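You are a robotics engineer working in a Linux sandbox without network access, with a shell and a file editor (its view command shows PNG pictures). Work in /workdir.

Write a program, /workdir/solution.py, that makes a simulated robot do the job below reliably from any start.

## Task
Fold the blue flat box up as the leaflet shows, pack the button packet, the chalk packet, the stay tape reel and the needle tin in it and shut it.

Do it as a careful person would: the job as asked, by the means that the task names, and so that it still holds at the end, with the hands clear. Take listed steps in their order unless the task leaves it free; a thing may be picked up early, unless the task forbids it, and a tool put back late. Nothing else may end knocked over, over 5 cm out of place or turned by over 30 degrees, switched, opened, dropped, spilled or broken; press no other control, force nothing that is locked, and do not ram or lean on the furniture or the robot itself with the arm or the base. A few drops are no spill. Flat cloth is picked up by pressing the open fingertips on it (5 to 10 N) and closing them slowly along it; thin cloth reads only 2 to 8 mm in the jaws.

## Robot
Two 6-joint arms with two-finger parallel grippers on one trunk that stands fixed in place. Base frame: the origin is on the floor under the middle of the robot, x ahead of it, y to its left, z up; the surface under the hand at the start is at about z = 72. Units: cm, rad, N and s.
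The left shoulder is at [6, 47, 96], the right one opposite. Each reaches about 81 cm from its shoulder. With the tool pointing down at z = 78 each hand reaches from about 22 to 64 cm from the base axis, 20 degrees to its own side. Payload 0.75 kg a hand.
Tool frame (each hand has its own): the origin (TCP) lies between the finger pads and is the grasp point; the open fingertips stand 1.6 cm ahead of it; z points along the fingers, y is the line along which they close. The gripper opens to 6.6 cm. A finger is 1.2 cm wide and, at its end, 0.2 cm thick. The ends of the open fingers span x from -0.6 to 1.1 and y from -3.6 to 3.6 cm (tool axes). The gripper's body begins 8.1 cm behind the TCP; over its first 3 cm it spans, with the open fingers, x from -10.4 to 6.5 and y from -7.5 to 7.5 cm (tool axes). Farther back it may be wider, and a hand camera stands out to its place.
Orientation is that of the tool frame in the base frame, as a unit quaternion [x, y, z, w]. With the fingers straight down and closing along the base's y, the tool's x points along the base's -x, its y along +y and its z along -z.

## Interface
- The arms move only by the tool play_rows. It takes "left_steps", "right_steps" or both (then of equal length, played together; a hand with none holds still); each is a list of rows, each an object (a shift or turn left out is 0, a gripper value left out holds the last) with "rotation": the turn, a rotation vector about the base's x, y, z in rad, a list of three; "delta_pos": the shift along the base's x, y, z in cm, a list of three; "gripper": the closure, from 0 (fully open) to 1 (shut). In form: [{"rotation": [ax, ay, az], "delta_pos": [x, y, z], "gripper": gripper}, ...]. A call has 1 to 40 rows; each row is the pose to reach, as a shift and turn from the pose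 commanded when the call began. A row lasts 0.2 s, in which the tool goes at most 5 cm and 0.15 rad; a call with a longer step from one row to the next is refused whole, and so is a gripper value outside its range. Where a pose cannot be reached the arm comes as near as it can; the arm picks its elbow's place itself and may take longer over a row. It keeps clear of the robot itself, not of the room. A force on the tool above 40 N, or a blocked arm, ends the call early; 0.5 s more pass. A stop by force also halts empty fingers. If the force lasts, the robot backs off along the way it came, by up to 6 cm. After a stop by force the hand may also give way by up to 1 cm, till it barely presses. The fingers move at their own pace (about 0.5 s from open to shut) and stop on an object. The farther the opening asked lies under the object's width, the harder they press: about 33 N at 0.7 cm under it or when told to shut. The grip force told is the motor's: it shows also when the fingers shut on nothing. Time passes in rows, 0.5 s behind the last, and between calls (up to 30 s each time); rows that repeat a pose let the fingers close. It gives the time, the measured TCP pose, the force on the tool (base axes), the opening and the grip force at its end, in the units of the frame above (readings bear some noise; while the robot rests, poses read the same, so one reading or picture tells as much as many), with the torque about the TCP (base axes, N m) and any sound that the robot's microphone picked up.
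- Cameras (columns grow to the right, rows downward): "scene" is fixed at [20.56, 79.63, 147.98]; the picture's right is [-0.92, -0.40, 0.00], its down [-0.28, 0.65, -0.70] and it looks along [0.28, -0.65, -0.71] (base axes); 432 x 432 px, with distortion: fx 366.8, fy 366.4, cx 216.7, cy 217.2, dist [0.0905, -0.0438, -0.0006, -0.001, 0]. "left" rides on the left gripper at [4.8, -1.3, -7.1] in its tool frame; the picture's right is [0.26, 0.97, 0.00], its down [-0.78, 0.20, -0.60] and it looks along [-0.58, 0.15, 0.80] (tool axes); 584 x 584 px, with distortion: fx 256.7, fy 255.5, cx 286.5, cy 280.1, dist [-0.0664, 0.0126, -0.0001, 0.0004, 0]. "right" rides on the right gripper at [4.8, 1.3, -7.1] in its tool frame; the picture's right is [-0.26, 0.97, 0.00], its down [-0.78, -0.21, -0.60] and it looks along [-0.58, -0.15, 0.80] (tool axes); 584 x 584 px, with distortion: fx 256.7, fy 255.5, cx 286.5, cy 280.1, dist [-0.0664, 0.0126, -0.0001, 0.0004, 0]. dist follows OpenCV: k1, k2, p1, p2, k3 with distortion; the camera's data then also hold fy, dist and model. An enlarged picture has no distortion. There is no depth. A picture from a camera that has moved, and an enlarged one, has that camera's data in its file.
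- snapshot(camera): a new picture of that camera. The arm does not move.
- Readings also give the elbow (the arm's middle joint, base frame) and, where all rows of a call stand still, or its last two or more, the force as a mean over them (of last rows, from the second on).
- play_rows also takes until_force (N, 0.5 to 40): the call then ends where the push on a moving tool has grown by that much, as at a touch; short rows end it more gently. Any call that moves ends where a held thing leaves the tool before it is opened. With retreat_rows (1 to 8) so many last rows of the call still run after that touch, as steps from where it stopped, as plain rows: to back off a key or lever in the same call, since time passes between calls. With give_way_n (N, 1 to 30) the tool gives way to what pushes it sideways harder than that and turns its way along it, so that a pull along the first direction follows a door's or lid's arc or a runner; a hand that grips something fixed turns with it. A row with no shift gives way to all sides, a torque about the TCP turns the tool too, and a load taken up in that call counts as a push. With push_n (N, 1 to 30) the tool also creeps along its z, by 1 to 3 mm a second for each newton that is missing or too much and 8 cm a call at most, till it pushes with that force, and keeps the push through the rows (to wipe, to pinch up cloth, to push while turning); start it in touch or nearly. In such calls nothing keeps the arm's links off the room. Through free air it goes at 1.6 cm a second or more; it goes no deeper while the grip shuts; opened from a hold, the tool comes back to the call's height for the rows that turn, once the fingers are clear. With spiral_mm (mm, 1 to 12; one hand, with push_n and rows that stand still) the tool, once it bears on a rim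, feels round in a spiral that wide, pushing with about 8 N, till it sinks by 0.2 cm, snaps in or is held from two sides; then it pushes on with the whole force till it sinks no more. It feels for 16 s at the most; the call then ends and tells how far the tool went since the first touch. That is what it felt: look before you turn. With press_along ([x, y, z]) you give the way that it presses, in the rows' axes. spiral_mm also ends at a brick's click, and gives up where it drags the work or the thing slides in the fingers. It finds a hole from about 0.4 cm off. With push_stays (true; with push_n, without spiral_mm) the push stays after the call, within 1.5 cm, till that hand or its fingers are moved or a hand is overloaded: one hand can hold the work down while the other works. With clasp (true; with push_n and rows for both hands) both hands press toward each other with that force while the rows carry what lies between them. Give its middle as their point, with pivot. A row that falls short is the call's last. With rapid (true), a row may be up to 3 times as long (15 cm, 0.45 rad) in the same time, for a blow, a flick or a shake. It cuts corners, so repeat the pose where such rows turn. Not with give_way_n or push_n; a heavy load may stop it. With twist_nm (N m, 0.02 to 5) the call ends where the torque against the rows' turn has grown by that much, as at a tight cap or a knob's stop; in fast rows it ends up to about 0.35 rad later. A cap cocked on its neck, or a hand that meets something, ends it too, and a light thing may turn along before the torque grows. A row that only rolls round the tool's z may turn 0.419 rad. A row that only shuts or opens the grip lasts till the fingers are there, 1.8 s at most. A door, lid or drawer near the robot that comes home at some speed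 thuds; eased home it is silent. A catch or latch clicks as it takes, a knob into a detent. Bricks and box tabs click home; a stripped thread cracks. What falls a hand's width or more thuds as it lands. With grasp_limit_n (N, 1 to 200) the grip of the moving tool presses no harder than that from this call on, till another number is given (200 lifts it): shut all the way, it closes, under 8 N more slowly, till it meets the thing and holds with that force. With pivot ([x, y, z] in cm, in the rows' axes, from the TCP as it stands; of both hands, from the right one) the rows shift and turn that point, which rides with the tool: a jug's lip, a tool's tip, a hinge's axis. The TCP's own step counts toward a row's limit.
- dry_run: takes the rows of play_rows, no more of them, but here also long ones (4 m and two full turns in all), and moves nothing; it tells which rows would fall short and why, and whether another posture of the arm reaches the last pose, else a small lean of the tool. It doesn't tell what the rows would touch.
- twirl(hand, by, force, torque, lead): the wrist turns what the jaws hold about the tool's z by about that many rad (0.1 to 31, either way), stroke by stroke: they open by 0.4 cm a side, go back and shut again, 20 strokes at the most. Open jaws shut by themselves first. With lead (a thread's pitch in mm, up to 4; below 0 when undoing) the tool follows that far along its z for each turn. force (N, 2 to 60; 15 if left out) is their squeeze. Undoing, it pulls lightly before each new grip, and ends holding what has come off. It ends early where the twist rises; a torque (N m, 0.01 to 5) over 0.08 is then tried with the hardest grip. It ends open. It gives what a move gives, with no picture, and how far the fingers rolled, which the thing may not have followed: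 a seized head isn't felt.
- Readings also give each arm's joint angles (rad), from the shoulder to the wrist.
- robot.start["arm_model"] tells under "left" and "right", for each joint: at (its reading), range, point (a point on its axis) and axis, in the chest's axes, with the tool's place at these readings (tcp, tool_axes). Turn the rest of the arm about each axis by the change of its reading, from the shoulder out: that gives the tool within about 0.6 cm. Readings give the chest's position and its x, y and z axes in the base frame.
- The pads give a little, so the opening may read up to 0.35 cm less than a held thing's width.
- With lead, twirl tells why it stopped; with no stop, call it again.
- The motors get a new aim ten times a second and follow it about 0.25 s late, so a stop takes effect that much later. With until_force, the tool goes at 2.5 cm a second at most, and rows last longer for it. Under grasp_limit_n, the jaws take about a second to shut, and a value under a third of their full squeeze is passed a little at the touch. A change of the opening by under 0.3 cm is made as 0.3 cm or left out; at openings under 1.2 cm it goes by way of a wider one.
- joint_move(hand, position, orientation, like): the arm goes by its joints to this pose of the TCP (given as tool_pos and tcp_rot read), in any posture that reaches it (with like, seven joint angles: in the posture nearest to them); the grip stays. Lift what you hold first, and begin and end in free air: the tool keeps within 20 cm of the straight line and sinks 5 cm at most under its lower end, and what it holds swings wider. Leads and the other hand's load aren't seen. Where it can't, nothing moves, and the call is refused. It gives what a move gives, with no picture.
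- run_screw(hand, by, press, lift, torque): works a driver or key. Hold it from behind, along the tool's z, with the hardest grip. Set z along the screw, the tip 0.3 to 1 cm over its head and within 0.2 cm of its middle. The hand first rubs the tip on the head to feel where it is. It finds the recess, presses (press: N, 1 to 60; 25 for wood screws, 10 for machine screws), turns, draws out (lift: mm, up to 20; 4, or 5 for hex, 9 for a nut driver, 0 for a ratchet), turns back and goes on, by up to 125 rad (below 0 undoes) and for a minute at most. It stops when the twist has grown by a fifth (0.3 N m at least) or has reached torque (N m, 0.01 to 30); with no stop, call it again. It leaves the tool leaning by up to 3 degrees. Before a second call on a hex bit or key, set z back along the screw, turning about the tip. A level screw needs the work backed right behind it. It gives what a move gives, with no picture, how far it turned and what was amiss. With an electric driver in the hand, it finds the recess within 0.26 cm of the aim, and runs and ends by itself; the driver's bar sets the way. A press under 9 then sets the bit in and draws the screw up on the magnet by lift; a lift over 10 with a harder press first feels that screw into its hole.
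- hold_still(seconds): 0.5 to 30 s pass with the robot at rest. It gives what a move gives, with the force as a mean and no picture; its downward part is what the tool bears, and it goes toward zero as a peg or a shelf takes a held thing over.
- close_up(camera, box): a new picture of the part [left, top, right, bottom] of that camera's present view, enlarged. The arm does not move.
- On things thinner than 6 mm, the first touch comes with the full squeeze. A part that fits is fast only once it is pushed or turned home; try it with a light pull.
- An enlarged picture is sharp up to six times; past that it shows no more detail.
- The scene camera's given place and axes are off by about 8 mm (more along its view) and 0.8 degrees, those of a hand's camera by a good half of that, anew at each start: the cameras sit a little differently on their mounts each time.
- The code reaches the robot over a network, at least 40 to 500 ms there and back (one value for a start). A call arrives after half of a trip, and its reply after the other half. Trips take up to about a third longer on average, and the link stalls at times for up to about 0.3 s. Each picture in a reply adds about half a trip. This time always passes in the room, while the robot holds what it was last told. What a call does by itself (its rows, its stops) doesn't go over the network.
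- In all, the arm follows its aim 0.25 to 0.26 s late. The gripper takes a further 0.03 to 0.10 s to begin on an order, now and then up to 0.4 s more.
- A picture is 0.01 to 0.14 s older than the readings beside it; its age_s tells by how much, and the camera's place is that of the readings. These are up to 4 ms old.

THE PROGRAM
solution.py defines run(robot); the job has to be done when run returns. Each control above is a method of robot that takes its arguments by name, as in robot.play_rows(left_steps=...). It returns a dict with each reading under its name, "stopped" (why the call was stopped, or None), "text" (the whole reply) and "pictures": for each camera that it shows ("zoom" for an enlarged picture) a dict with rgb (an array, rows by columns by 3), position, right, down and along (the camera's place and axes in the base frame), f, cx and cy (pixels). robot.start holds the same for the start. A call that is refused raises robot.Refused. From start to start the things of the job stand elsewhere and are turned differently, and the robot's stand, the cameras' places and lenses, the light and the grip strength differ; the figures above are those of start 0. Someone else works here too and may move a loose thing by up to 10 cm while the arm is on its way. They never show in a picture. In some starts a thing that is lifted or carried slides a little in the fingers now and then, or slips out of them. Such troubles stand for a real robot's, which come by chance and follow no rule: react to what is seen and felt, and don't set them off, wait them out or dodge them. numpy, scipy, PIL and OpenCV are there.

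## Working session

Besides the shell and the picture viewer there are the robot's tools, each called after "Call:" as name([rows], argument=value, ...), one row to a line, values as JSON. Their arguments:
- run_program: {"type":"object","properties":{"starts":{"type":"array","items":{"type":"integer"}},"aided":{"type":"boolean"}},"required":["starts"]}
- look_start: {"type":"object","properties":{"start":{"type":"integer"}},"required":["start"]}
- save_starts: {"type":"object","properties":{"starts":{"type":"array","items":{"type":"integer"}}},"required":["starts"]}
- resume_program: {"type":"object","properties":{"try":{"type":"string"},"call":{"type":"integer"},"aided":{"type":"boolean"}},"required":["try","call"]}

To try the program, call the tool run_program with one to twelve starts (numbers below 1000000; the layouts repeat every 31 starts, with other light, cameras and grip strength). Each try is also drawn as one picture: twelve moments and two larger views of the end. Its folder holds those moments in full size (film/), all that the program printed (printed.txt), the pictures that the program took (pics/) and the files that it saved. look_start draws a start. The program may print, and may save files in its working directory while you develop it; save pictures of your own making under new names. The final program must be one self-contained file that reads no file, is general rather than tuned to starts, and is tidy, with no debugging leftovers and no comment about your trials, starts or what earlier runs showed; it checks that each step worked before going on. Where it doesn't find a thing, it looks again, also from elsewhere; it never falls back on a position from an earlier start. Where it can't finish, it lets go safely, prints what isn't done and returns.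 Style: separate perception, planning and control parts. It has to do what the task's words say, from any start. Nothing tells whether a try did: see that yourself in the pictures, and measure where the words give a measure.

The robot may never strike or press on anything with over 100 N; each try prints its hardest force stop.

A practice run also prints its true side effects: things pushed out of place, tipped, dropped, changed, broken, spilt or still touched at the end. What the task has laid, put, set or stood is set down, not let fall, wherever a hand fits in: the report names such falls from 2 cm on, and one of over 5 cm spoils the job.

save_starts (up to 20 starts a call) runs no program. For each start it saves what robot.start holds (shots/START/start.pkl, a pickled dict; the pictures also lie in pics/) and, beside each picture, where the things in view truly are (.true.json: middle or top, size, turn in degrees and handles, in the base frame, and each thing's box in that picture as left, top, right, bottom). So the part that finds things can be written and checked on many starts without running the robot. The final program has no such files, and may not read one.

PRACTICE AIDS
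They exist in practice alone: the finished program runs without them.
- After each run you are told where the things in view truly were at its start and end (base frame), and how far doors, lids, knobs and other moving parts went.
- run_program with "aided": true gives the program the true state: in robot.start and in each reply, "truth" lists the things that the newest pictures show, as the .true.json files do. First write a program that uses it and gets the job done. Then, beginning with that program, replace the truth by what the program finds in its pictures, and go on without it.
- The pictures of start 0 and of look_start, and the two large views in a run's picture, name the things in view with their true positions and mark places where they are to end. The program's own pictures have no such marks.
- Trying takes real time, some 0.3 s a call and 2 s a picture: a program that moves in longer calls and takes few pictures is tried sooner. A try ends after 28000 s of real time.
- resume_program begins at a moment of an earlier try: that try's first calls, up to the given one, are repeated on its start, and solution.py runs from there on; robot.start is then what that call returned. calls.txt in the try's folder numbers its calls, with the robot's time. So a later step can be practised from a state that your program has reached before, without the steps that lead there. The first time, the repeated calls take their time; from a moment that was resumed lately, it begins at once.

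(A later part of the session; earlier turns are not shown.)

```bash
cd /workdir; cat src/j_moves.py
```

```text
# ---------------------------------------------------------------- planning: the folding moves

FLIPS = (1, -1)
LOWEST_PINCH, STEEPEST_PINCH, RAISED = 43.0, 141.0, 33.0
SPRUNG = {"front wall": 52.0, "wall top": 58.0, "inner wall": 35.0, "left side": 85.0, "right side": 85.0}


def rest_after(peak, held=False):
    """The angle to which a crease springs back; it keeps more of a fold that is held for a while."""
    return max(0.0, (0.66 if held else 0.57) * (peak - 13))


def between(a, b, share):
    return Carton(a.pose.toward(b.pose, share),
                  {name: a.angles[name] + share * (b.angles[name] - a.angles[name]) for name in FOLDS})


def morph(*cartons, step=6.0):
    """States that lead through the given ones, at most so many degrees apart."""
    states = [cartons[0]]
    for a, b in zip(cartons, cartons[1:]):
        change = max([abs(a.angles[name] - b.angles[name]) for name in FOLDS] + [6 * pose_gap(a.pose, b.pose)])
        states += [between(a, b, share) for share in np.linspace(0, 1, int(change / step) + 2)[1:]]
    return states


class Hold:
    """A pinch on a panel: the point of its rim, the way in from there, how deep, and any extra thickness."""

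    def __init__(self, panel, rim, inward, depth, thickness=0.0):
        self.panel, self.depth, self.thickness = panel, depth, thickness
        self.rim, self.inward = np.array([*rim, thickness / 2]), unit([*inward, 0.0])

    def pose(self, carton, flip):
        return carton.placements()[self.panel] @ tool_at(self.rim + self.depth * self.inward, self.inward, flip * EZ)

    def point(self, carton):
        return carton.placements()[self.panel](self.rim)


def end_hold(name, depth):
    panel = PANELS[name]
    return Hold(name, (panel.hinge + panel.length * panel.out)[:2], -panel.out[:2], depth)


def ear_hold(name):
    panel = PANELS[name]
    side = np.sign(panel.hinge[0])
    return Hold(name, (side * 13.7, panel.hinge[1] + 3.4 * panel.out[1]), (-side, 0), 2.0)


def wall_hold(depth):
    return Hold("front wall", (0, -12.1), (0, 1), depth, thickness=0.7)


class Leg:
    """A stretch of a pinched move: its states, the force to bear down with, and a press and a pause at its end."""

    def __init__(self, states, bear=None, lift=None, stage=5, press=None, pause=0.0):
        self.states, self.bear, self.lift, self.stage = states, bear, lift, stage
        self.press, self.pause = press, pause


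def pinch_way(carton, hold, flip, legs, beyond=(), **details):
    """Pinch the panel and lead it along the legs; one that lies lower than they begin is scooped up first."""
    states = [state for leg in legs for state in leg.states]
    first, lying = (hold.pose(state, flip) for state in (states[0], carton))
    tip, across = np.array([TIP_X, 0, TIP_Z]), first.R[:, 1]
    scoop = (hold.point(carton) - lying(tip)) @ across
    entry = first.shifted(lying(tip) - first(tip) + across * scoop / 2)
    poses = [entry] + [hold.pose(state, flip) for state in states] + [pose for pose, _ in beyond]
    return Way(poses, [carton] + states + [state for _, state in beyond], hold.depth + 3, hold=hold, flip=flip,
               legs=legs, opening=max(2.0, 1.6 + abs(scoop)) + hold.thickness, **details)


def pry_pose(crease, inset, lean, opening, flip, lift=0.0):
    """One fingertip stands on the parent panel by the crease, the other by the rim of the panel to be raised."""
    across, up = np.array([cosd(lean), 0, sind(lean)]), np.array([-sind(lean), 0, cosd(lean)])
    return crease @ tool_at(np.array([-inset, 0, CARD / 2 + lift]) + across * opening / 2, -up, flip * across)


def pry_course(length, inset, angle, leans):
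    """The panel's angle and the fingers' opening at each lean, if its rim does not slip on the finger."""
    angles = np.arange(angle, 140.0, 0.5)
    span = np.array([inset + length * cosd(angles), length * sind(angles) - CARD / 2])
    seat = span[:, 0] @ [-sind(leans[0]), cosd(leans[0])]
    openings = np.sqrt(np.maximum((span ** 2).sum(0) - seat ** 2, 0.01))
    needed = np.maximum.accumulate(np.degrees(np.arctan2(span[1], span[0]) - np.arctan2(seat, openings)))
    return np.interp(leans, needed, angles), np.interp(leans, needed, openings)


def pry_ways(carton, name):
    """Clamp the panel's rim against a finger that holds its parent down, and lean the hand over that finger."""
    crease, angle, length = carton.crease(name), carton.angles[name], PANELS[name].length
    inset = min(1.4, 5.6 - length) if angle < 8 else min(2.0, 5.9 - length * cosd(angle))
    ways = []
    for last, cost in ((45, 0.0), (34, 0.3)):
        leans = np.linspace(-np.degrees(CARD / (inset + length)) if angle < 8 else -0.7, last, 7)
        angles, openings = pry_course(length, inset, angle, leans)
        ways += [Way([pry_pose(crease, inset, *key, flip) for key in zip(leans, openings)],
                     [carton.changed({name: reached}) for reached in angles], cost=cost, name=name, crease=crease,
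                     inset=inset, flip=flip, leans=leans, openings=openings) for flip in FLIPS]
    return ways


def entries(name, angle):
    """Angles at which a pinch may take a panel that lies at this one, each with its deepest hold and its cost."""
    length = PANELS[name].length
    options = [(max(angle, LOWEST_PINCH), 0.0)] + [(angle + slant, slant ** 2 / 4000) for slant in (22, 38)
                                                   if angle + slant < 92]
    depths = [(length * sind(angle) - 0.75) / (sind(entry) * cosd(entry - angle)) for entry, _ in options]
    return [(end_hold(name, min(length - 1.4, depth)), *option) for depth, option in zip(depths, options)]


def fork_pose(crease, flip, finger, point, elevation, opening, lean=0.0):
    """The outer (1) or inner (-1) fingertip is at the point (outward, up) of a section across the crease.

    The hand may lean along the crease; then it is a corner of the fingertip that is at the point.
    """
    across = np.array([sind(elevation), 0, cosd(elevation)])
    ahead = np.array([cosd(elevation), 0, -sind(elevation)])
    middle = np.array([point[0], 0, point[1]]) - finger * across * opening / 2 - 0.5 * sind(abs(lean)) * ahead
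    return crease @ tool_at(middle, turn_deg(across, lean) @ ahead, -flip * across)


def bend_ways(carton, name, peak):
    """Pinch a panel at its far rim and fold it to the peak, the table taking the load."""
    top = carton.changed({name: peak})
    rest = carton.changed({name: max(carton.angles[name], rest_after(peak, True), LOWEST_PINCH)})
    return [pinch_way(carton, hold, flip, [Leg(morph(carton.changed({name: entry}), top), bear=6, pause=30.0),
                                           Leg(morph(top, rest), bear=5, stage=20)], cost=cost)
            for hold, entry, cost in entries(name, carton.angles[name]) for flip in FLIPS]


def overbend_ways(carton, name, narrowest):
    """One fingertip pins the lid while the other closes toward it and lays the wing over farther than a pinch can.

    The farther the wing leans out, the nearer to its crease the lid is pinned.
    """
    outreach = np.clip(PANELS[name].length * cosd(carton.angles[name]) - 0.8, 0.0, 1.3)
    crease, pin, openings = carton.crease(name), (outreach - 4.0, CARD), np.linspace(6.4, narrowest, 13)
    keys = list(zip(np.interp(openings, [4.5, 6.4], [60, 82]), openings))
    return [Way([fork_pose(crease, flip, -1, pin, *key) for key in keys], [carton] * len(keys), 4.5,
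                name=name, flip=flip, openings=openings, pin=crease([pin[0], 0, pin[1]])) for flip in FLIPS]


def ear_ways(carton, name, peak=156.0):
    """Twist an ear in; its side is leant out meanwhile, so that the carton digs in rather than turns along."""
    side, angle = PANELS[name].parent, carton.angles[name]
    leant = carton.changed({side: 66.0, name: angle + 15})
    top = leant.changed({name: peak})
    legs = [Leg(morph(carton, leant, top), bear=6, pause=15.0),
            Leg(morph(top, carton.changed({name: rest_after(peak - 10, True)})), bear=4, stage=20)]
    return [pinch_way(carton, ear_hold(name), flip, legs) for flip in FLIPS]


def pitched(carton, wall, angle):
    """The tray tipped over a wall's crease, with that wall flat on the table."""
    crease = carton.crease(wall)
    return carton.changed({wall: angle}, Pose.about(crease.p, crease.R[:, 1] * np.radians(angle)) @ carton.pose)


def propped(carton, pitch, slope):
    """The tray tipped forward and raised, standing on the far end of its sloping front flaps."""
    crease = carton.crease("front wall")
    length = sum(PANELS[name].length for name in lineage("inner wall" if carton.angles["wall top"] < 30 else "front wall"))
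    hinge = crease([length * (1 - cosd(max(slope, 0))), 0, length * sind(max(slope, 0))])
    tipped = Pose(hinge - crease.p) @ Pose.about(crease.p, crease.R[:, 1] * np.radians(pitch))
    return carton.changed({"front wall": pitch - slope}, tipped @ carton.pose)


def front_wall_ways(carton, peak=88.0):
    """Hold a side, stand the tray on the end of its front flaps and press it down, which folds the front wall up."""
    angle = carton.angles["front wall"]
    rise = [propped(carton, *key) for key in np.linspace((0, -angle), (45 + angle, 45), 9)]
    keys = np.vstack([np.linspace((45 + angle, 45), (peak - 6, 32), 8), np.linspace((peak - 6, 32), (peak, 0), 7)[1:]])
    rest = rest_after(peak + 4, True)
    back = [pitched(carton, "front wall", pitch) for pitch in np.linspace(peak, rest, 5)]
    legs = [Leg(rise, stage=8), Leg([propped(carton, *key) for key in keys], stage=3, press=18, pause=10.0),
            Leg(back + [state.changed({"front wall": rest}) for state in (
                pitched(carton, "front wall", pitch) for pitch in np.linspace(rest, 0, 8)[1:])], lift=0.3, stage=20)]
    ways = []
    for name, side in (("left side", -1), ("right side", 1)):
        for slant in (35, 45):
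            inward, depth = np.array([-side * cosd(slant), -sind(slant)]), 2.0 / cosd(slant)
            hold = Hold(name, np.array([side * 11.85, -5.9]) - depth * inward, inward, depth)
            ways += [pinch_way(carton, hold, flip, legs) for flip in FLIPS]
    return ways


def wall_top_fold_ways(carton):
    """Pinch the inner wall and the wall top as one, and fold them over against the sloping front wall."""
    top = carton.changed({"front wall": 62.0, "wall top": 90.0, "inner wall": 0.0})
    rest = top.changed({"front wall": max(carton.angles["front wall"], 45.0), "wall top": 57.0})
    legs = [Leg(morph(carton, top), bear=9, lift=0.0, stage=4), Leg(morph(top, rest), lift=0.6, stage=20)]
    return [pinch_way(carton, end_hold("inner wall", 5.0), flip, legs) for flip in FLIPS]


def back_wall_ways(carton, peak=88.0):
    """Hold the double wall and tip the tray up over the back wall, which stays on the table."""
    rest = rest_after(peak)
    rise = [pitched(carton, "back wall", pitch).changed({"back wall": max(pitch, carton.angles["back wall"])})
            for pitch in np.linspace(0, peak, 17)]
    back = [pitched(carton, "back wall", pitch).changed({"back wall": max(pitch, rest)})
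            for pitch in np.linspace(peak, 0, 14)]
    legs = [Leg(rise[:4], stage=3), Leg(rise[3:], bear=12, stage=2, pause=15.0), Leg(back, lift=0.3, stage=20)]
    return [pinch_way(carton, wall_hold(3.2), flip, legs) for flip in FLIPS]


def rolled_front(carton, total):
    """The upright front wall with its inner wall turned so far from lying flat."""
    top = np.interp(total, [90, 160, 200, 240, 270], [0, 55, 72, 85, 90])
    return carton.changed({"front wall": 90.0, "wall top": top, "inner wall": total - 90 - top})


def on_inner_wall(total, out):
    """The point (outward, up) on the rolled inner wall's upper face, so far from its crease."""
    carton = rolled_front(Carton(Pose()), total)
    point = carton.placements()["inner wall"](PANELS["inner wall"].hinge + [0, -out, -CARD / 2])
    return carton.crease("front wall").inverse()(point)[[0, 2]]


# The pinch is eased into a push: finger at work, turn of the inner wall, place on it, tool's elevation, opening.
ROLL_KEYS = [(1, 163, 2.55, 17, 0.3), (1, 179, 2.5, 22, 1.6), (1, 184, 2.4, 45, 2.7), (1, 187, 2.4, 70, 3.0),
             (1, 191, 2.4, 101, 3.0), (1, 191, 2.4, 97, 0.0), (-1, 191, 2.5, 62, 0.0), (-1, 193, 2.45, 64, 2.8),
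             (-1, 197, 2.6, 74, 6.2), (-1, 204, 2.85, 92, 6.2), (-1, 216, 3.0, 96, 4.8), (-1, 231, 3.3, 92, 3.3),
             (-1, 245, 4.15, 90, 2.7)]


def roll_ways(carton):
    """Pinch the inner wall, lead it over the ears, then push it down with one finger while the other backs the wall.

    The tray slides ahead of the pinch until it is pressed down; only then does a further push right the front wall.
    """
    over = [rolled_front(carton.changed(pose=carton.pose @ Pose(slip * EY)), ROLL_KEYS[0][1]) for slip in (0, 0.55, 1.1)]
    legs = [Leg(morph(carton, over[0]), lift=0.0, press=15), Leg(over)]
    hold = end_hold("inner wall", PANELS["inner wall"].length - ROLL_KEYS[0][2])
    crease, ways = over[-1].crease("front wall"), []
    for flip in FLIPS:
        keys = [(finger, on_inner_wall(total, out), elevation, opening)
                for finger, total, out, elevation, opening in ROLL_KEYS]
        beyond = [(fork_pose(crease, flip, *key), rolled_front(over[-1], row[1])) for key, row in zip(keys, ROLL_KEYS)]
        ways.append(pinch_way(carton, hold, flip, legs, beyond, keys=keys, crease=crease))
    return ways


def squeeze_ways(carton):
    """Straddle the double wall low down."""
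    crease = carton.crease("front wall")
    return [Way([fork_pose(crease, flip, 1, (CARD / 2, 0.8), 90, 1.0)], [carton], 6.5, flip=flip, crease=crease)
            for flip in FLIPS]


def wall_top_ways(carton):
    """Stand both fingertips on the top of the double wall."""
    crease = carton.crease("front wall")
    return [Way([crease @ tool_at(np.array([-0.7, 0, 5.5]), -EZ, flip * EY)], [carton], 4.0) for flip in FLIPS]


def slid(carton, goal, about_yaw):
    """The carton's poses on the way to the goal, turning by about so much."""
    middle = rim_points(carton).mean(0)
    travel = (goal @ carton.pose.inverse())(middle) - middle
    yaw = about_yaw + wrap_deg(goal.yaw - carton.pose.yaw - about_yaw)
    shares = np.linspace(0, 1, int(max(abs(yaw) / 6, np.linalg.norm(travel) / 1.5)) + 2)
    return [Pose(shift, R) @ carton.pose for R, shift in zip(*slide(carton, travel, yaw, shares))]


def carry_ways(carton, goal, yaw):
    """Slide the carton to the goal, holding it by the double wall or a raised side."""
    grips = [entry for name in SIDES if carton.angles[name] > RAISED for entry in entries(name, carton.angles[name])]
    if is_rolled(carton):
        grips = [(wall_hold(2.5), carton.angles["front wall"], -0.2)] + grips
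    poses, ways = slid(carton, goal, yaw), []
    for hold, entry, cost in grips:
        low, upright = {hold.panel: entry}, {hold.panel: entry if entry > 72 else 85.0}
        legs = [Leg(morph(carton.changed(low), carton.changed(upright)), stage=20),
                Leg([carton.changed(upright, pose) for pose in poses], lift=0.3, stage=40),
                Leg(morph(carton.changed(upright, goal), carton.changed(low, goal)), lift=0.15, stage=20)]
        ways += [pinch_way(carton, hold, flip, legs, cost=cost, carrying=hold.pose(legs[1].states[0], flip))
                 for flip in FLIPS]
    return ways


def drag_ways(carton, goal, yaw):
    """Slide the blank to the goal, without turning it, by pressing on its floor."""
    poses = slid(carton, goal, yaw)
    tools = [tool_at(EZ * CARD / 2, -EZ, across) for across in (EX, -EX, EY, -EY)]
    return [Way([pose @ tool for pose in poses], [carton.changed(pose=pose) for pose in poses],
                carrying=carton.pose @ tool) for tool in tools]


# ---------------------------------------------------------------- planning: the leaflet's steps

class Move:
    """One handling of the carton: the skill that does it, how to plan it, and the folds that it should leave."""

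    def __init__(self, skill, name, plan, outcome, goal=None, hand="left"):
        self.skill, self.name, self.plan, self.outcome, self.goal = skill, name, plan, outcome, goal
        self.key, self.hand = (skill, name), hand

    def prospects(self, before):
        """How the carton may be after the move, the likeliest first, and by how many degrees each fold may differ."""
        after = before.changed(self.outcome, self.goal)
        spreads = {name: 3.0 for name in FOLDS if before.angles[name] > 3}
        spreads.update({name: 8 + 0.3 * abs(angle - before.angles[name]) for name, angle in self.outcome.items()})
        if self.outcome is not LOCKED:
            return [after, between(before, after, 0.5), before], spreads
        return [after, before.changed(SPRUNG), before], {**spreads, **dict.fromkeys(lineage("inner wall"), 12.0)}


def flap_moves(carton, tries, name, wanted, peak):
    """What a flap needs next; each try that falls short makes a little less do."""
    angle = carton.angles[name]
    if angle < RAISED:
        return [Move("pry", name, lambda c: pry_ways(c, name), {name: 20 if angle < 8 else 42})]
    if angle < wanted - 3 * tries["pinch", name]:
        return [Move("pinch", name, lambda c: bend_ways(c, name, peak), {name: rest_after(peak, True)})]
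    if name in WINGS and (tried := tries["overbend", name]) < 8 and angle < max(86, 91 - 2 * tried):
        return [Move("overbend", name, lambda c: overbend_ways(c, name, max(1.0, 1.8 - 0.3 * tried)), {name: 94})]
    return []


def due_moves(carton, tries, locked):
    """The moves, in any order, that the first unfinished step of the folding calls for."""
    angles = carton.angles
    if not is_rolled(carton):
        sides = [move for name in SIDES for move in flap_moves(carton, tries, name, 82, STEEPEST_PINCH)]
        ears = [Move("pinch", name, lambda c, name=name: ear_ways(c, name), {name: 88}) for name in EARS
                if angles[name] < (86 if "back" in name else 78) - 3 * tries["pinch", name]]
        slope = sum(angles[name] for name in lineage("inner wall"))
        if slope < 30 and sides + ears:
            return sides or ears
        if angles["front wall"] < 34:
            return [Move("pinch", "front wall", front_wall_ways, {"front wall": 51})]
        if slope < angles["front wall"] + 22:
            return [Move("pinch", "wall top", wall_top_fold_ways, {"front wall": 50, "wall top": 43})]
        if angles["inner wall"] > 52:
            raise Trouble("the inner wall has sprung back bent and no longer slides over the ears")
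        return [Move("roll", "inner wall", roll_ways, LOCKED)]
    if not locked and tries["press", "wall top"] > tries["squeeze", "inner wall"]:
        return [Move("squeeze", "inner wall", squeeze_ways, LOCKED)]
    if not locked:
        return [Move("press", "wall top", wall_top_ways, LOCKED)]
    flaps = [move for name in WINGS for move in flap_moves(carton, tries, name, 72, STEEPEST_PINCH)]
    flaps += flap_moves(carton, tries, "lid flap", 55, 110)
    if flaps and angles["back wall"] < 20:
        return flaps
    if angles["back wall"] < 28:
        return [Move("pinch", "back wall", back_wall_ways, {"back wall": 40})]
    return []


def foreseen(carton, tries, locked, first, count):
    """The first move and those likely to follow it, each with the carton as it will find it."""
    sequence, tries, move = [], tries.copy(), first
    while move and len(sequence) < count:
        sequence.append((move, carton))
        carton, locked = carton.changed(move.outcome), locked or move.skill == "press"
        tries[move.key] += 1
        due = due_moves(carton, tries, locked)
        move = min(due, key=lambda other: other.name != move.name, default=None)
    return sequence


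def site_scores(sites, linkage, sequences):
    """Scores each site by how many moves of some sequence, from the first on, it suits."""
    scores = np.zeros(len(sites.yaws))
    for sequence in sequences:
        ease, score = np.ones(len(scores)), np.zeros(len(scores))
        for index, (move, carton) in enumerate(sequence):
            ease = np.minimum(ease, sites.ease(move.plan(carton), linkage, ease > 0.1))
            score += np.clip(ease / 0.5, 0, 1) * (1.0 if index else 3.0)
        scores = np.maximum(scores, score)
    return scores


def relocation(carton, room, hand, linkage, start, rate):
    """The move that takes the carton to the site that is rated best, or on the way there; None if there is none."""
    means = [("pinch", carry_ways, np.arange(-240, 241, 8))] + [("drag", drag_ways, [0])] * (not is_rolled(carton))
    for skill, plan, yaws in means:
        sites = Sites(carton, room, yaws)
        tools = [way.carrying for way in plan(carton, carton.pose, 0) if easiest([way], linkage, room, start)[2] > 0]
        scores = rate(sites) if tools and len(sites.yaws) else np.zeros(1)
        if scores.max() < 0.5:
            continue
        best = np.argmax(scores - 0.005 * sites.distances())
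        nearness = -0.01 * sites.distances(sites.travels[best], sites.yaws[best])
        merits = np.where(scores > 0.5, scores - 0.005 * sites.distances(), nearness)
        access = sites.access(tools, linkage)
        merits = np.where(access > 0.1, merits + np.minimum(access, 0.4), -np.inf)
        for index in np.argsort(-merits)[:8]:
            goal, yaw = sites.pose(index), sites.yaws[index]
            if access[index] > 0.1 and easiest(plan(carton, goal, yaw), linkage, room, start)[2] > 0.05:
                return Move(skill, "floor", lambda c: plan(c, goal, yaw), {}, goal, hand)
    return None


def change_of_site(carton, move, room, linkage, start):
    """The relocation to a quite different site that suits the move; None if there is none."""
    return relocation(carton, room, move.hand, linkage, start,
                      lambda sites: site_scores(sites, linkage, [[(move, carton)]]) * (sites.distances() > 15))


def next_move(carton, tries, locked, room, linkage, start):
    """The due move that is easiest where the carton lies, else a relocation; None when all folding is done."""
    due = due_moves(carton, tries, locked)
    if not due:
        return None
    eases = [easiest(move.plan(carton), linkage, room, start)[2] for move in due]
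    move = next((move for move, ease in zip(due, eases) if ease > 0.2), None)
    if move is None:
        sequences = [foreseen(carton, tries, locked, first, 7) for first in due[:2]]
        move = relocation(carton, room, "left", linkage, start, lambda sites: site_scores(sites, linkage, sequences))
    if move is None and max(eases) < 0:
        raise Trouble(f"there is no room to work on the {due[0].name}")
    return move or due[np.argmax(eases)]
```

```bash
cd /workdir; cat src/n_folder.py
```

```text
# ---------------------------------------------------------------- control: folding

class Mishap(Exception):
    """A handling broke off; it may be tried again after a new look."""


class Folder(Bench):
    """Folds the blank up with the left hand, move by move, looking after each at what it has done."""

    MOST_TRIES = {"pry": 14, "pinch": 8, "overbend": 8, "roll": 9, "squeeze": 7, "press": 7, "drag": 8}
    # For each stage of a pry: the forces down and inward on the carton, and the share of the squeeze.
    PRY_LOADS = [(25, 6, 0.9), (27, 6, 1.0), (27, 6, 1.0), (25, 4, 0.9), (21, 2, 0.7), (17, 0, 0.6)]
    PRY_SQUEEZES = (14, 12, 17)

    def __init__(self, robot):
        super().__init__(robot)
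        self.tries = Counter()

    @property
    def locked(self):
        """The double wall's two tabs click as they go home."""
        return self.tries["press", "wall top"] >= (1 if self.body.clicks >= 2 else 5)

    def fold(self):
        """Make the due moves; a wing that withstands them twice in one place is taken to another."""
        arm = self.left
        while move := next_move(self.carton, self.tries, self.locked, self.room, arm.linkage, arm.joints):
            elsewhere = "elsewhere", move.key
            if move.name in WINGS and move.skill != "pry" and self.tries[move.key] >= 2 + 2 * self.tries[elsewhere]:
                self.tries[elsewhere] += 1
                move = change_of_site(self.carton, move, self.room, arm.linkage, arm.joints) or move
            self.perform(move)

    def perform(self, move):
        arm = self.arms[move.hand]
        self.park(self.other(arm))
        if self.tries[move.key] >= (25 if move.goal else self.MOST_TRIES[move.skill]):
            raise Trouble(f"the {move.name} would not go where it should")
        way = self.reach(arm, move.plan)
        if way is None:
            return
        self.tries[move.key] += 1
        before = self.carton
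        try:
            getattr(self, move.skill)(arm, way)
        except Mishap:
            arm.unload()
            arm.grip(arm.opening + 2.0, grasp_limit_n=200)
            self.leave(arm, 4.0)
        cartons, spreads = move.prospects(before)
        self.look(cartons, 1.5, 8, spreads)

    @staticmethod
    def play(arm, poses, openings=None, **options):
        if not arm.play(poses, openings, **options):
            raise Mishap

    def descend(self, arm, way, pose, opening):
        """From over the way's start to this pose just short of the carton."""
        if not arm.glide(way.hover, pose, opening=opening, grasp_limit_n=200):
            raise Mishap
        arm.settle(pose, 0.15, 2)

    def pry(self, arm, way):
        axis, holding = way.crease.R[:, 1], 25 * EZ + 6 * way.crease.R[:, 0]

        def lean(degrees, closing=0.0):
            over = Pose.about(arm.fingertip(-way.flip), -axis * np.radians(degrees))
            pose = over @ arm.loaded(0.6 * (arm.force - holding))
            return pose.shifted(-way.flip * pose.R[:, 1] * closing / 2)

        opening = way.openings[0] + 0.5
        above = pry_pose(way.crease, way.inset, way.leans[0] + 1.3, opening, way.flip, 0.4)
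        self.descend(arm, way, above, opening)
        self.play(arm, [above.shifted(-0.65 * EZ)] * 2)
        arm.press(holding, 3.5)
        flat = way.states[0].angles[way.name] < 8
        for _ in range(5 * flat):
            if arm.torque @ axis > 0.25:
                break
            self.play(arm, [lean(0.9)])
        squeeze = self.PRY_SQUEEZES[(self.tries["pry", way.name] - 1) % len(self.PRY_SQUEEZES)]
        self.play(arm, [arm.pose], opening - 1.8, grasp_limit_n=9)
        for _ in range(7 * flat):
            if arm.torque @ axis < 0.12:
                break
            self.play(arm, [lean(-0.55)])
        seat = arm.opening - way.openings[0]
        for stage, (down, inward, share) in enumerate(self.PRY_LOADS):
            holding, width = down * EZ + inward * way.crease.R[:, 0], way.openings[stage + 1] + seat
            step = lean(way.leans[stage + 1] - way.leans[stage], way.openings[stage] - way.openings[stage + 1])
            self.play(arm, [step], width - 1.6, grasp_limit_n=share * squeeze)
            if arm.opening < width - 1.0:
                break
        else:
            arm.wait(4)
        arm.play([arm.loaded(arm.force).shifted(0.3 * EZ)] * 2)
        clear = arm.pose.shifted(0.5 * EZ + 0.5 * way.flip * arm.pose.R[:, 1])
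        arm.play([clear] * 2, min(FULL_OPENING, arm.opening + 1.4), grasp_limit_n=200)
        self.leave(arm, 5.0)

    def take(self, arm, way):
        """Slip the fingers round the panel's rim and shut them."""
        entry, first = way.poses[0], way.poses[1].shifted(0.1 * EZ)
        self.descend(arm, way, entry.shifted(-(way.hold.depth + 0.8) * entry.R[:, 2]), way.opening)
        if not arm.glide(entry, step=1.0):
            raise Mishap
        self.play(arm, [entry] * 2 + densified([entry, first], 0.6) + [first], 0.0)
        if arm.opening < 0.08 + way.hold.thickness / 2:
            raise Mishap

    def lead(self, arm, way):
        """Lead the pinched panel along the way's legs, keeping the carton pressed to the table where they ask."""
        lift = 0.1
        for leg in way.legs:
            lift = lift if leg.lift is None else leg.lift
            count = len(leg.states) - 1
            for indices in np.array_split(np.arange(1, count + 1), max(1, round(count / leg.stage))):
                poses = [way.hold.pose(leg.states[index], way.flip).shifted(lift * EZ) for index in indices]
                self.play(arm, poses + poses[-1:], holding=True)
                if arm.opening < 0.08:
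                    raise Mishap
                if leg.bear is not None:
                    lift += np.clip((arm.force[2] - leg.bear) / 30, -0.3, 0.4)
            if leg.press:
                arm.press(leg.press * EZ, 3.5)
                lift = arm.pose.p[2] - way.hold.pose(leg.states[-1], way.flip).p[2]
            if leg.pause:
                arm.wait(leg.pause)
                if arm.force[2] > 10:
                    arm.unload()

    def pinch(self, arm, way):
        self.take(arm, way)
        self.lead(arm, way)
        arm.play([arm.pose] * 3, 2.2 + way.hold.thickness)
        self.leave(arm, way.hold.depth + 1.5)

    def overbend(self, arm, way):
        def run_through(indices):
            for stage in np.array_split(indices, 4):
                lift = arm.fingertip(way.flip)[2] - way.pin[2] + np.clip((arm.force[2] - pinning) / 40, -0.3, 0.3)
                rows = [*stage, stage[-1], stage[-1]]
                self.play(arm, [way.poses[row].shifted(lift * EZ) for row in rows], way.openings[rows])

        pinning = 19 if self.tries["overbend", way.name] < 2 else 25
        self.descend(arm, way, way.poses[0].shifted(0.4 * EZ), way.openings[0])
        self.play(arm, [way.poses[0].shifted(-0.3 * EZ)] * 2)
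        arm.press(pinning * EZ, 3.5)
        run_through(np.arange(1, len(way.poses)))
        arm.wait(30)
        run_through(np.arange(len(way.poses) - 1)[::-1])
        arm.unload()
        self.leave(arm, 4.5)

    def drag(self, arm, way):
        self.descend(arm, way, way.poses[0].shifted(0.4 * EZ), 5.0)
        self.play(arm, [way.poses[0].shifted(-0.1 * EZ)] * 2)
        arm.press(14 * EZ, 4)
        for pose in way.poses[2::2] + way.poses[-1:] * 3:
            aim = Pose([*pose.p[:2], arm.pose.p[2] + np.clip((arm.force[2] - 14) / 30, -0.3, 0.3)], pose.R)
            if not arm.glide(aim, step=1.0):
                raise Mishap
        arm.unload()
        self.leave(arm, 2.0)

    def roll(self, arm, way):
        self.body.clicks = self.tries["press", "wall top"] = self.tries["squeeze", "inner wall"] = 0
        self.take(arm, way)
        self.lead(arm, way)
        lag, lift = arm.pose.p - way.hold.pose(way.legs[-1].states[-1], way.flip).p, 0.0
        way.crease = way.crease.shifted(lag * [1, 1, 0])
        for last, (finger, *key) in zip(way.keys, way.keys[1:]):
            (_, height), elevation, opening = key
            count = int(max(abs(elevation - last[2]) / 6, abs(opening - last[3]) / 0.4, 2)) + 1
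            rows = list(zip(*(np.linspace(a, b, count + 1)[1:] for a, b in zip(last[1:], key))))
            rows += rows[-1:] * 2
            poses = [fork_pose(way.crease, way.flip, finger, *row).shifted(lift * EZ) for row in rows]
            self.play(arm, poses, [row[-1] for row in rows])
            if opening == 0 and arm.opening > 0.12:
                raise Mishap
            changing_fingers = height > 4 and elevation > 60 and opening < 4
            lift = np.clip(lift + (arm.force[2] - 14) / 40, -0.25, 0.5) if changing_fingers else 0.0
            if finger < 0 and elevation > 80:
                lift = arm.loaded(max(0.0, arm.force[2] - 7) * EZ).p[2] - arm.pose.p[2]
        self.clamp(arm, way)

    def squeeze(self, arm, way):
        self.descend(arm, way, way.poses[0].shifted(5.2 * EZ), 5.0)
        if not arm.glide(way.poses[0], step=1.0):
            raise Mishap
        self.clamp(arm, way)

    def clamp(self, arm, way):
        """Squeeze the foot of the double wall and rock the hand: the tabs slide over the floor and into their slots."""
        def rocked(degrees):
            return fork_pose(way.crease, way.flip, 1, (CARD / 2, 1.1), 90 + degrees, 1.2)

        self.play(arm, [rocked(0)] * 3, 0.0)
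        if arm.opening < 0.5:
            raise Mishap
        for rock in (9, -4, 11, -4):
            if arm.opening > 0.95:
                self.play(arm, [Pose.about(way.crease.p, way.crease.R[:, 1] * np.radians(rock)) @ rocked(0)] * 3)
        self.play(arm, [rocked(4)] * 3 + [rocked(-2)] + [rocked(-8)] * 3)
        arm.play([rocked(-8)] * 3 + [rocked(-3).shifted(EZ)], 2.8)
        self.leave(arm, 5.5)

    def press(self, arm, way):
        self.descend(arm, way, way.poses[0].shifted(0.1 * EZ), 1.5)
        self.play(arm, [way.poses[0].shifted(-0.6 * EZ)] * 2)
        for force in (12, 24):
            arm.press(force * EZ, 4.0)
        arm.unload()
        self.leave(arm, 2.0)
```

```bash
cd /workdir; cat tmp/rl.py; ls runs | tail -30; python3 tmp/rl.py 23 97 2>&1 | cut -c1-200 | head -150
```

```text
import re,sys
for s in sys.argv[1:]:
    print('==',s); row=[]
    for l in open(f'/workdir/runs/090_start{s}/log.txt'):
        if l.startswith(('began','end','TROUBLE','halt')): print(l.strip()[:80])
        if l.startswith('VARIANT'): print(l.strip()); row=[]
        m=re.search(r'l (\w+/\w+) tip \[\s*(\S+)\s+(\S+)\s+(\S+)\s*\] el (\d+) B \[\s*(\S+)\s+(\S+)\s*\](\d+) F \[\s*(\S+)\s+(\S+)\s+(\S+?)\s*\].* w (\S+) \| (.*)',l)
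        if m and m[1] in('play/lead','play/roll','play/clamp'):
            a=dict(re.findall(r'(\w+)=(-?\d+)',m[13])); row.append(f"{m[1][5]} y{float(m[3]):.1f} z{float(m[4]):.1f} B{float(m[7]):.1f}{'t'+m[8] if m[8]!='0' else ''} F{float(m[11]):.0f} {a.get('FW')}/{a.get('WT')}/{a.get('IW')}")
        if re.match(r'm\d+ #\d+ roll',l): print('  '+' | '.join(row)); print('  ->',' '.join(re.findall(r'MISHAP\S+|\(\d\S+,-?\d+\)\[|FW\S+|WT\S+|IW\S+',l[12:])))
076_start67
077_start67
078_start67
079_start68
079_start72
080_start63
080_start71
080_start74
080_start79
081_start71
082_start63
082_start64
082_start71
082_start74
083_start64
083_start74
084_start96
084_start97
086_start97
086_start98
088_start20
088_start21
088_start22
088_start23
090_start21
090_start22
090_start23
090_start64
090_start97
090_start98
== 23
began 36
VARIANT deepflat
  l y-8.2 z6.3 B-0.4t1 F1 61/62/3 | l y-5.6 z5.6 B0.1 F5 79/76/6 | l y-5.2 z5.4 B0.2 F12 81/83/-0 | r y-4.3 z3.7 B0.3 F8 84/95/9 | r y-3.7 z3.6 B0.2 F8 82/95/8 | r y-3.3 z4.2 B0.2 F6 80/96/8 | r y-3.2
  -> MISHAP:clamp/roll (39.1,18.7,142)[ FW53 WT43/55 IW15/2
VARIANT deep
  l y-5.8 z5.5 B-0.1 F3 75/82/4 | l y-5.3 z4.8 B1.9 F13 54/102/6 | r y-4.5 z3.9 B1.9 F9 58/104/6 | r y-3.6 z3.6 B1.9 F8 59/103/6 | r y-3.3 z4.1 B1.9 F8 56/105/6 | r y-3.2 z5.2 B2.0 F8 56/105/6 | r y-3
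  -> MISHAP:clamp/roll (38.6,17.3,146)[ FW42 WT50/63 IW16/1
VARIANT deeplow
  l y-8.4 z5.9 B-0.6 F3 56/75/2 | l y-5.6 z5.6 B0.2 F3 74/82/4 | l y-5.3 z4.6 B2.2 F14 51/107/4 | r y-4.7 z3.7 B2.3 F9 52/107/5 | r y-3.5 z3.6 B2.6 F8 53/106/5 | r y-3.3 z3.8 B2.7 F7 45/110/5 | r y-3.
  -> MISHAP:roll/roll (34.2,11.9,146)[ FW31/21 WT41/65 IW50/1
VARIANT deep
  l y-5.7 z5.5 B0.8 F2 73/84/4 | l y-4.8 z5.1 B2.0 F15 68/96/-0 | r y-4.1 z4.1 B2.1 F12 71/100/5 | r y-3.3 z3.7 B2.1 F13 70/100/4 | r y-2.7 z4.3 B2.1 F15 69/100/5 | r y-2.6 z5.3 B2.1 F23 69/100/5 | r 
  -> MISHAP:clamp/clamp (36.8,32.9,-158)[ FW50 WT42/65 IW26/2
VARIANT deepflat
  l y-5.7 z5.5 B0.8 F3 73/84/4 | l y-4.8 z5.2 B0.9 F14 81/88/-3 | r y-4.2 z3.9 B1.0 F9 80/96/6 | r y-3.4 z3.7 B1.0 F6 81/97/5 | r y-2.7 z4.2 B1.0 F4 81/97/5 | r y-2.7 z5.4 B1.0 F5 81/97/5 | r y-4.2 z5
  -> MISHAP:play/roll (37.9,30.9,-156)[ FW52 WT51/65 IW25/8
halt
end #574 clock 1129.0 real 1346
== 97
began 36
VARIANT deepflat
  l y-8.0 z6.1 B-0.0t1 F2 56/69/4 | l y-5.4 z5.6 B0.1 F4 78/77/6 | l y-5.2 z5.2 B0.9 F13 70/92/3 | r y-4.2 z3.9 B0.9 F6 75/97/8 | r y-3.7 z3.7 B0.9 F6 72/98/7 | r y-3.2 z4.3 B1.0 F4 69/97/7 | r y-3.2 
  -> MISHAP:play/roll (34.9,32.8,-38)[ FW53? WT53/57 IW6/2
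VARIANT deep
  l y-5.7 z5.8 B0.1t1 F3 76/78/4 | l y-5.0 z5.3 B0.3 F15 84/83/-2 | r y-4.0 z3.7 B0.5 F6 84/95/8 | r y-3.5 z3.6 B0.5 F3 80/96/6 | r y-3.1 z4.2 B0.5 F1 78/96/7 | r y-2.9 z5.3 B0.5 F5 79/96/7 | r y-4.5 
  -> MISHAP:clamp/roll (36.2,35.5,-42)[ FW52 WT47/57 IW24/12
VARIANT deeplow
  l y-5.6 z5.5 B0.5 F4 71/74/15 | l y-5.5 z4.5 B2.3 F20 47/98/17 | r y-4.4 z3.7 B2.4 F8 54/96/18 | r y-4.1 z3.5 B2.4 F5 49/95/18 | r y-3.5 z4.0 B2.4 F3 47/95/18 | r y-3.5 z4.7 B2.7 F11 42/100/18 | r y
  -> MISHAP:roll/roll (40.7,41.2,-41)[ FW20 WT52/58 IW17/12
VARIANT deep
  l y-5.7 z5.6 B0.8t4 F5 72/77/15 | l y-5.1 z5.2 B1.0t3 F16 74/85/10 | r y-4.3 z3.9 B1.4t1 F9 71/91/18 | r y-3.4 z3.6 B1.4t3 F8 72/91/18 | r y-3.0 z4.2 B1.4t3 F7 68/91/18 | r y-2.9 z5.3 B1.4t2 F15 68/
  -> MISHAP:play/roll (42.5,43.8,-44)[ FW52 WT44/58 IW25/12
VARIANT deepflat
  l y-5.6 z5.6 B0.6t3 F4 72/76/15 | l y-5.1 z5.2 B0.9t3 F16 74/86/9 | r y-4.4 z3.9 B1.2t1 F7 70/91/19 | r y-3.5 z3.7 B1.3t2 F5 70/91/18 | r y-3.0 z4.2 B1.3t3 F2 68/91/18 | r y-2.9 z5.4 B1.3t2 F6 68/92
  -> MISHAP:play/roll (48.5,48.0,-49)[ FW44 WT40/59 IW27/12
halt
end #547 clock 975.5 real 1422
```

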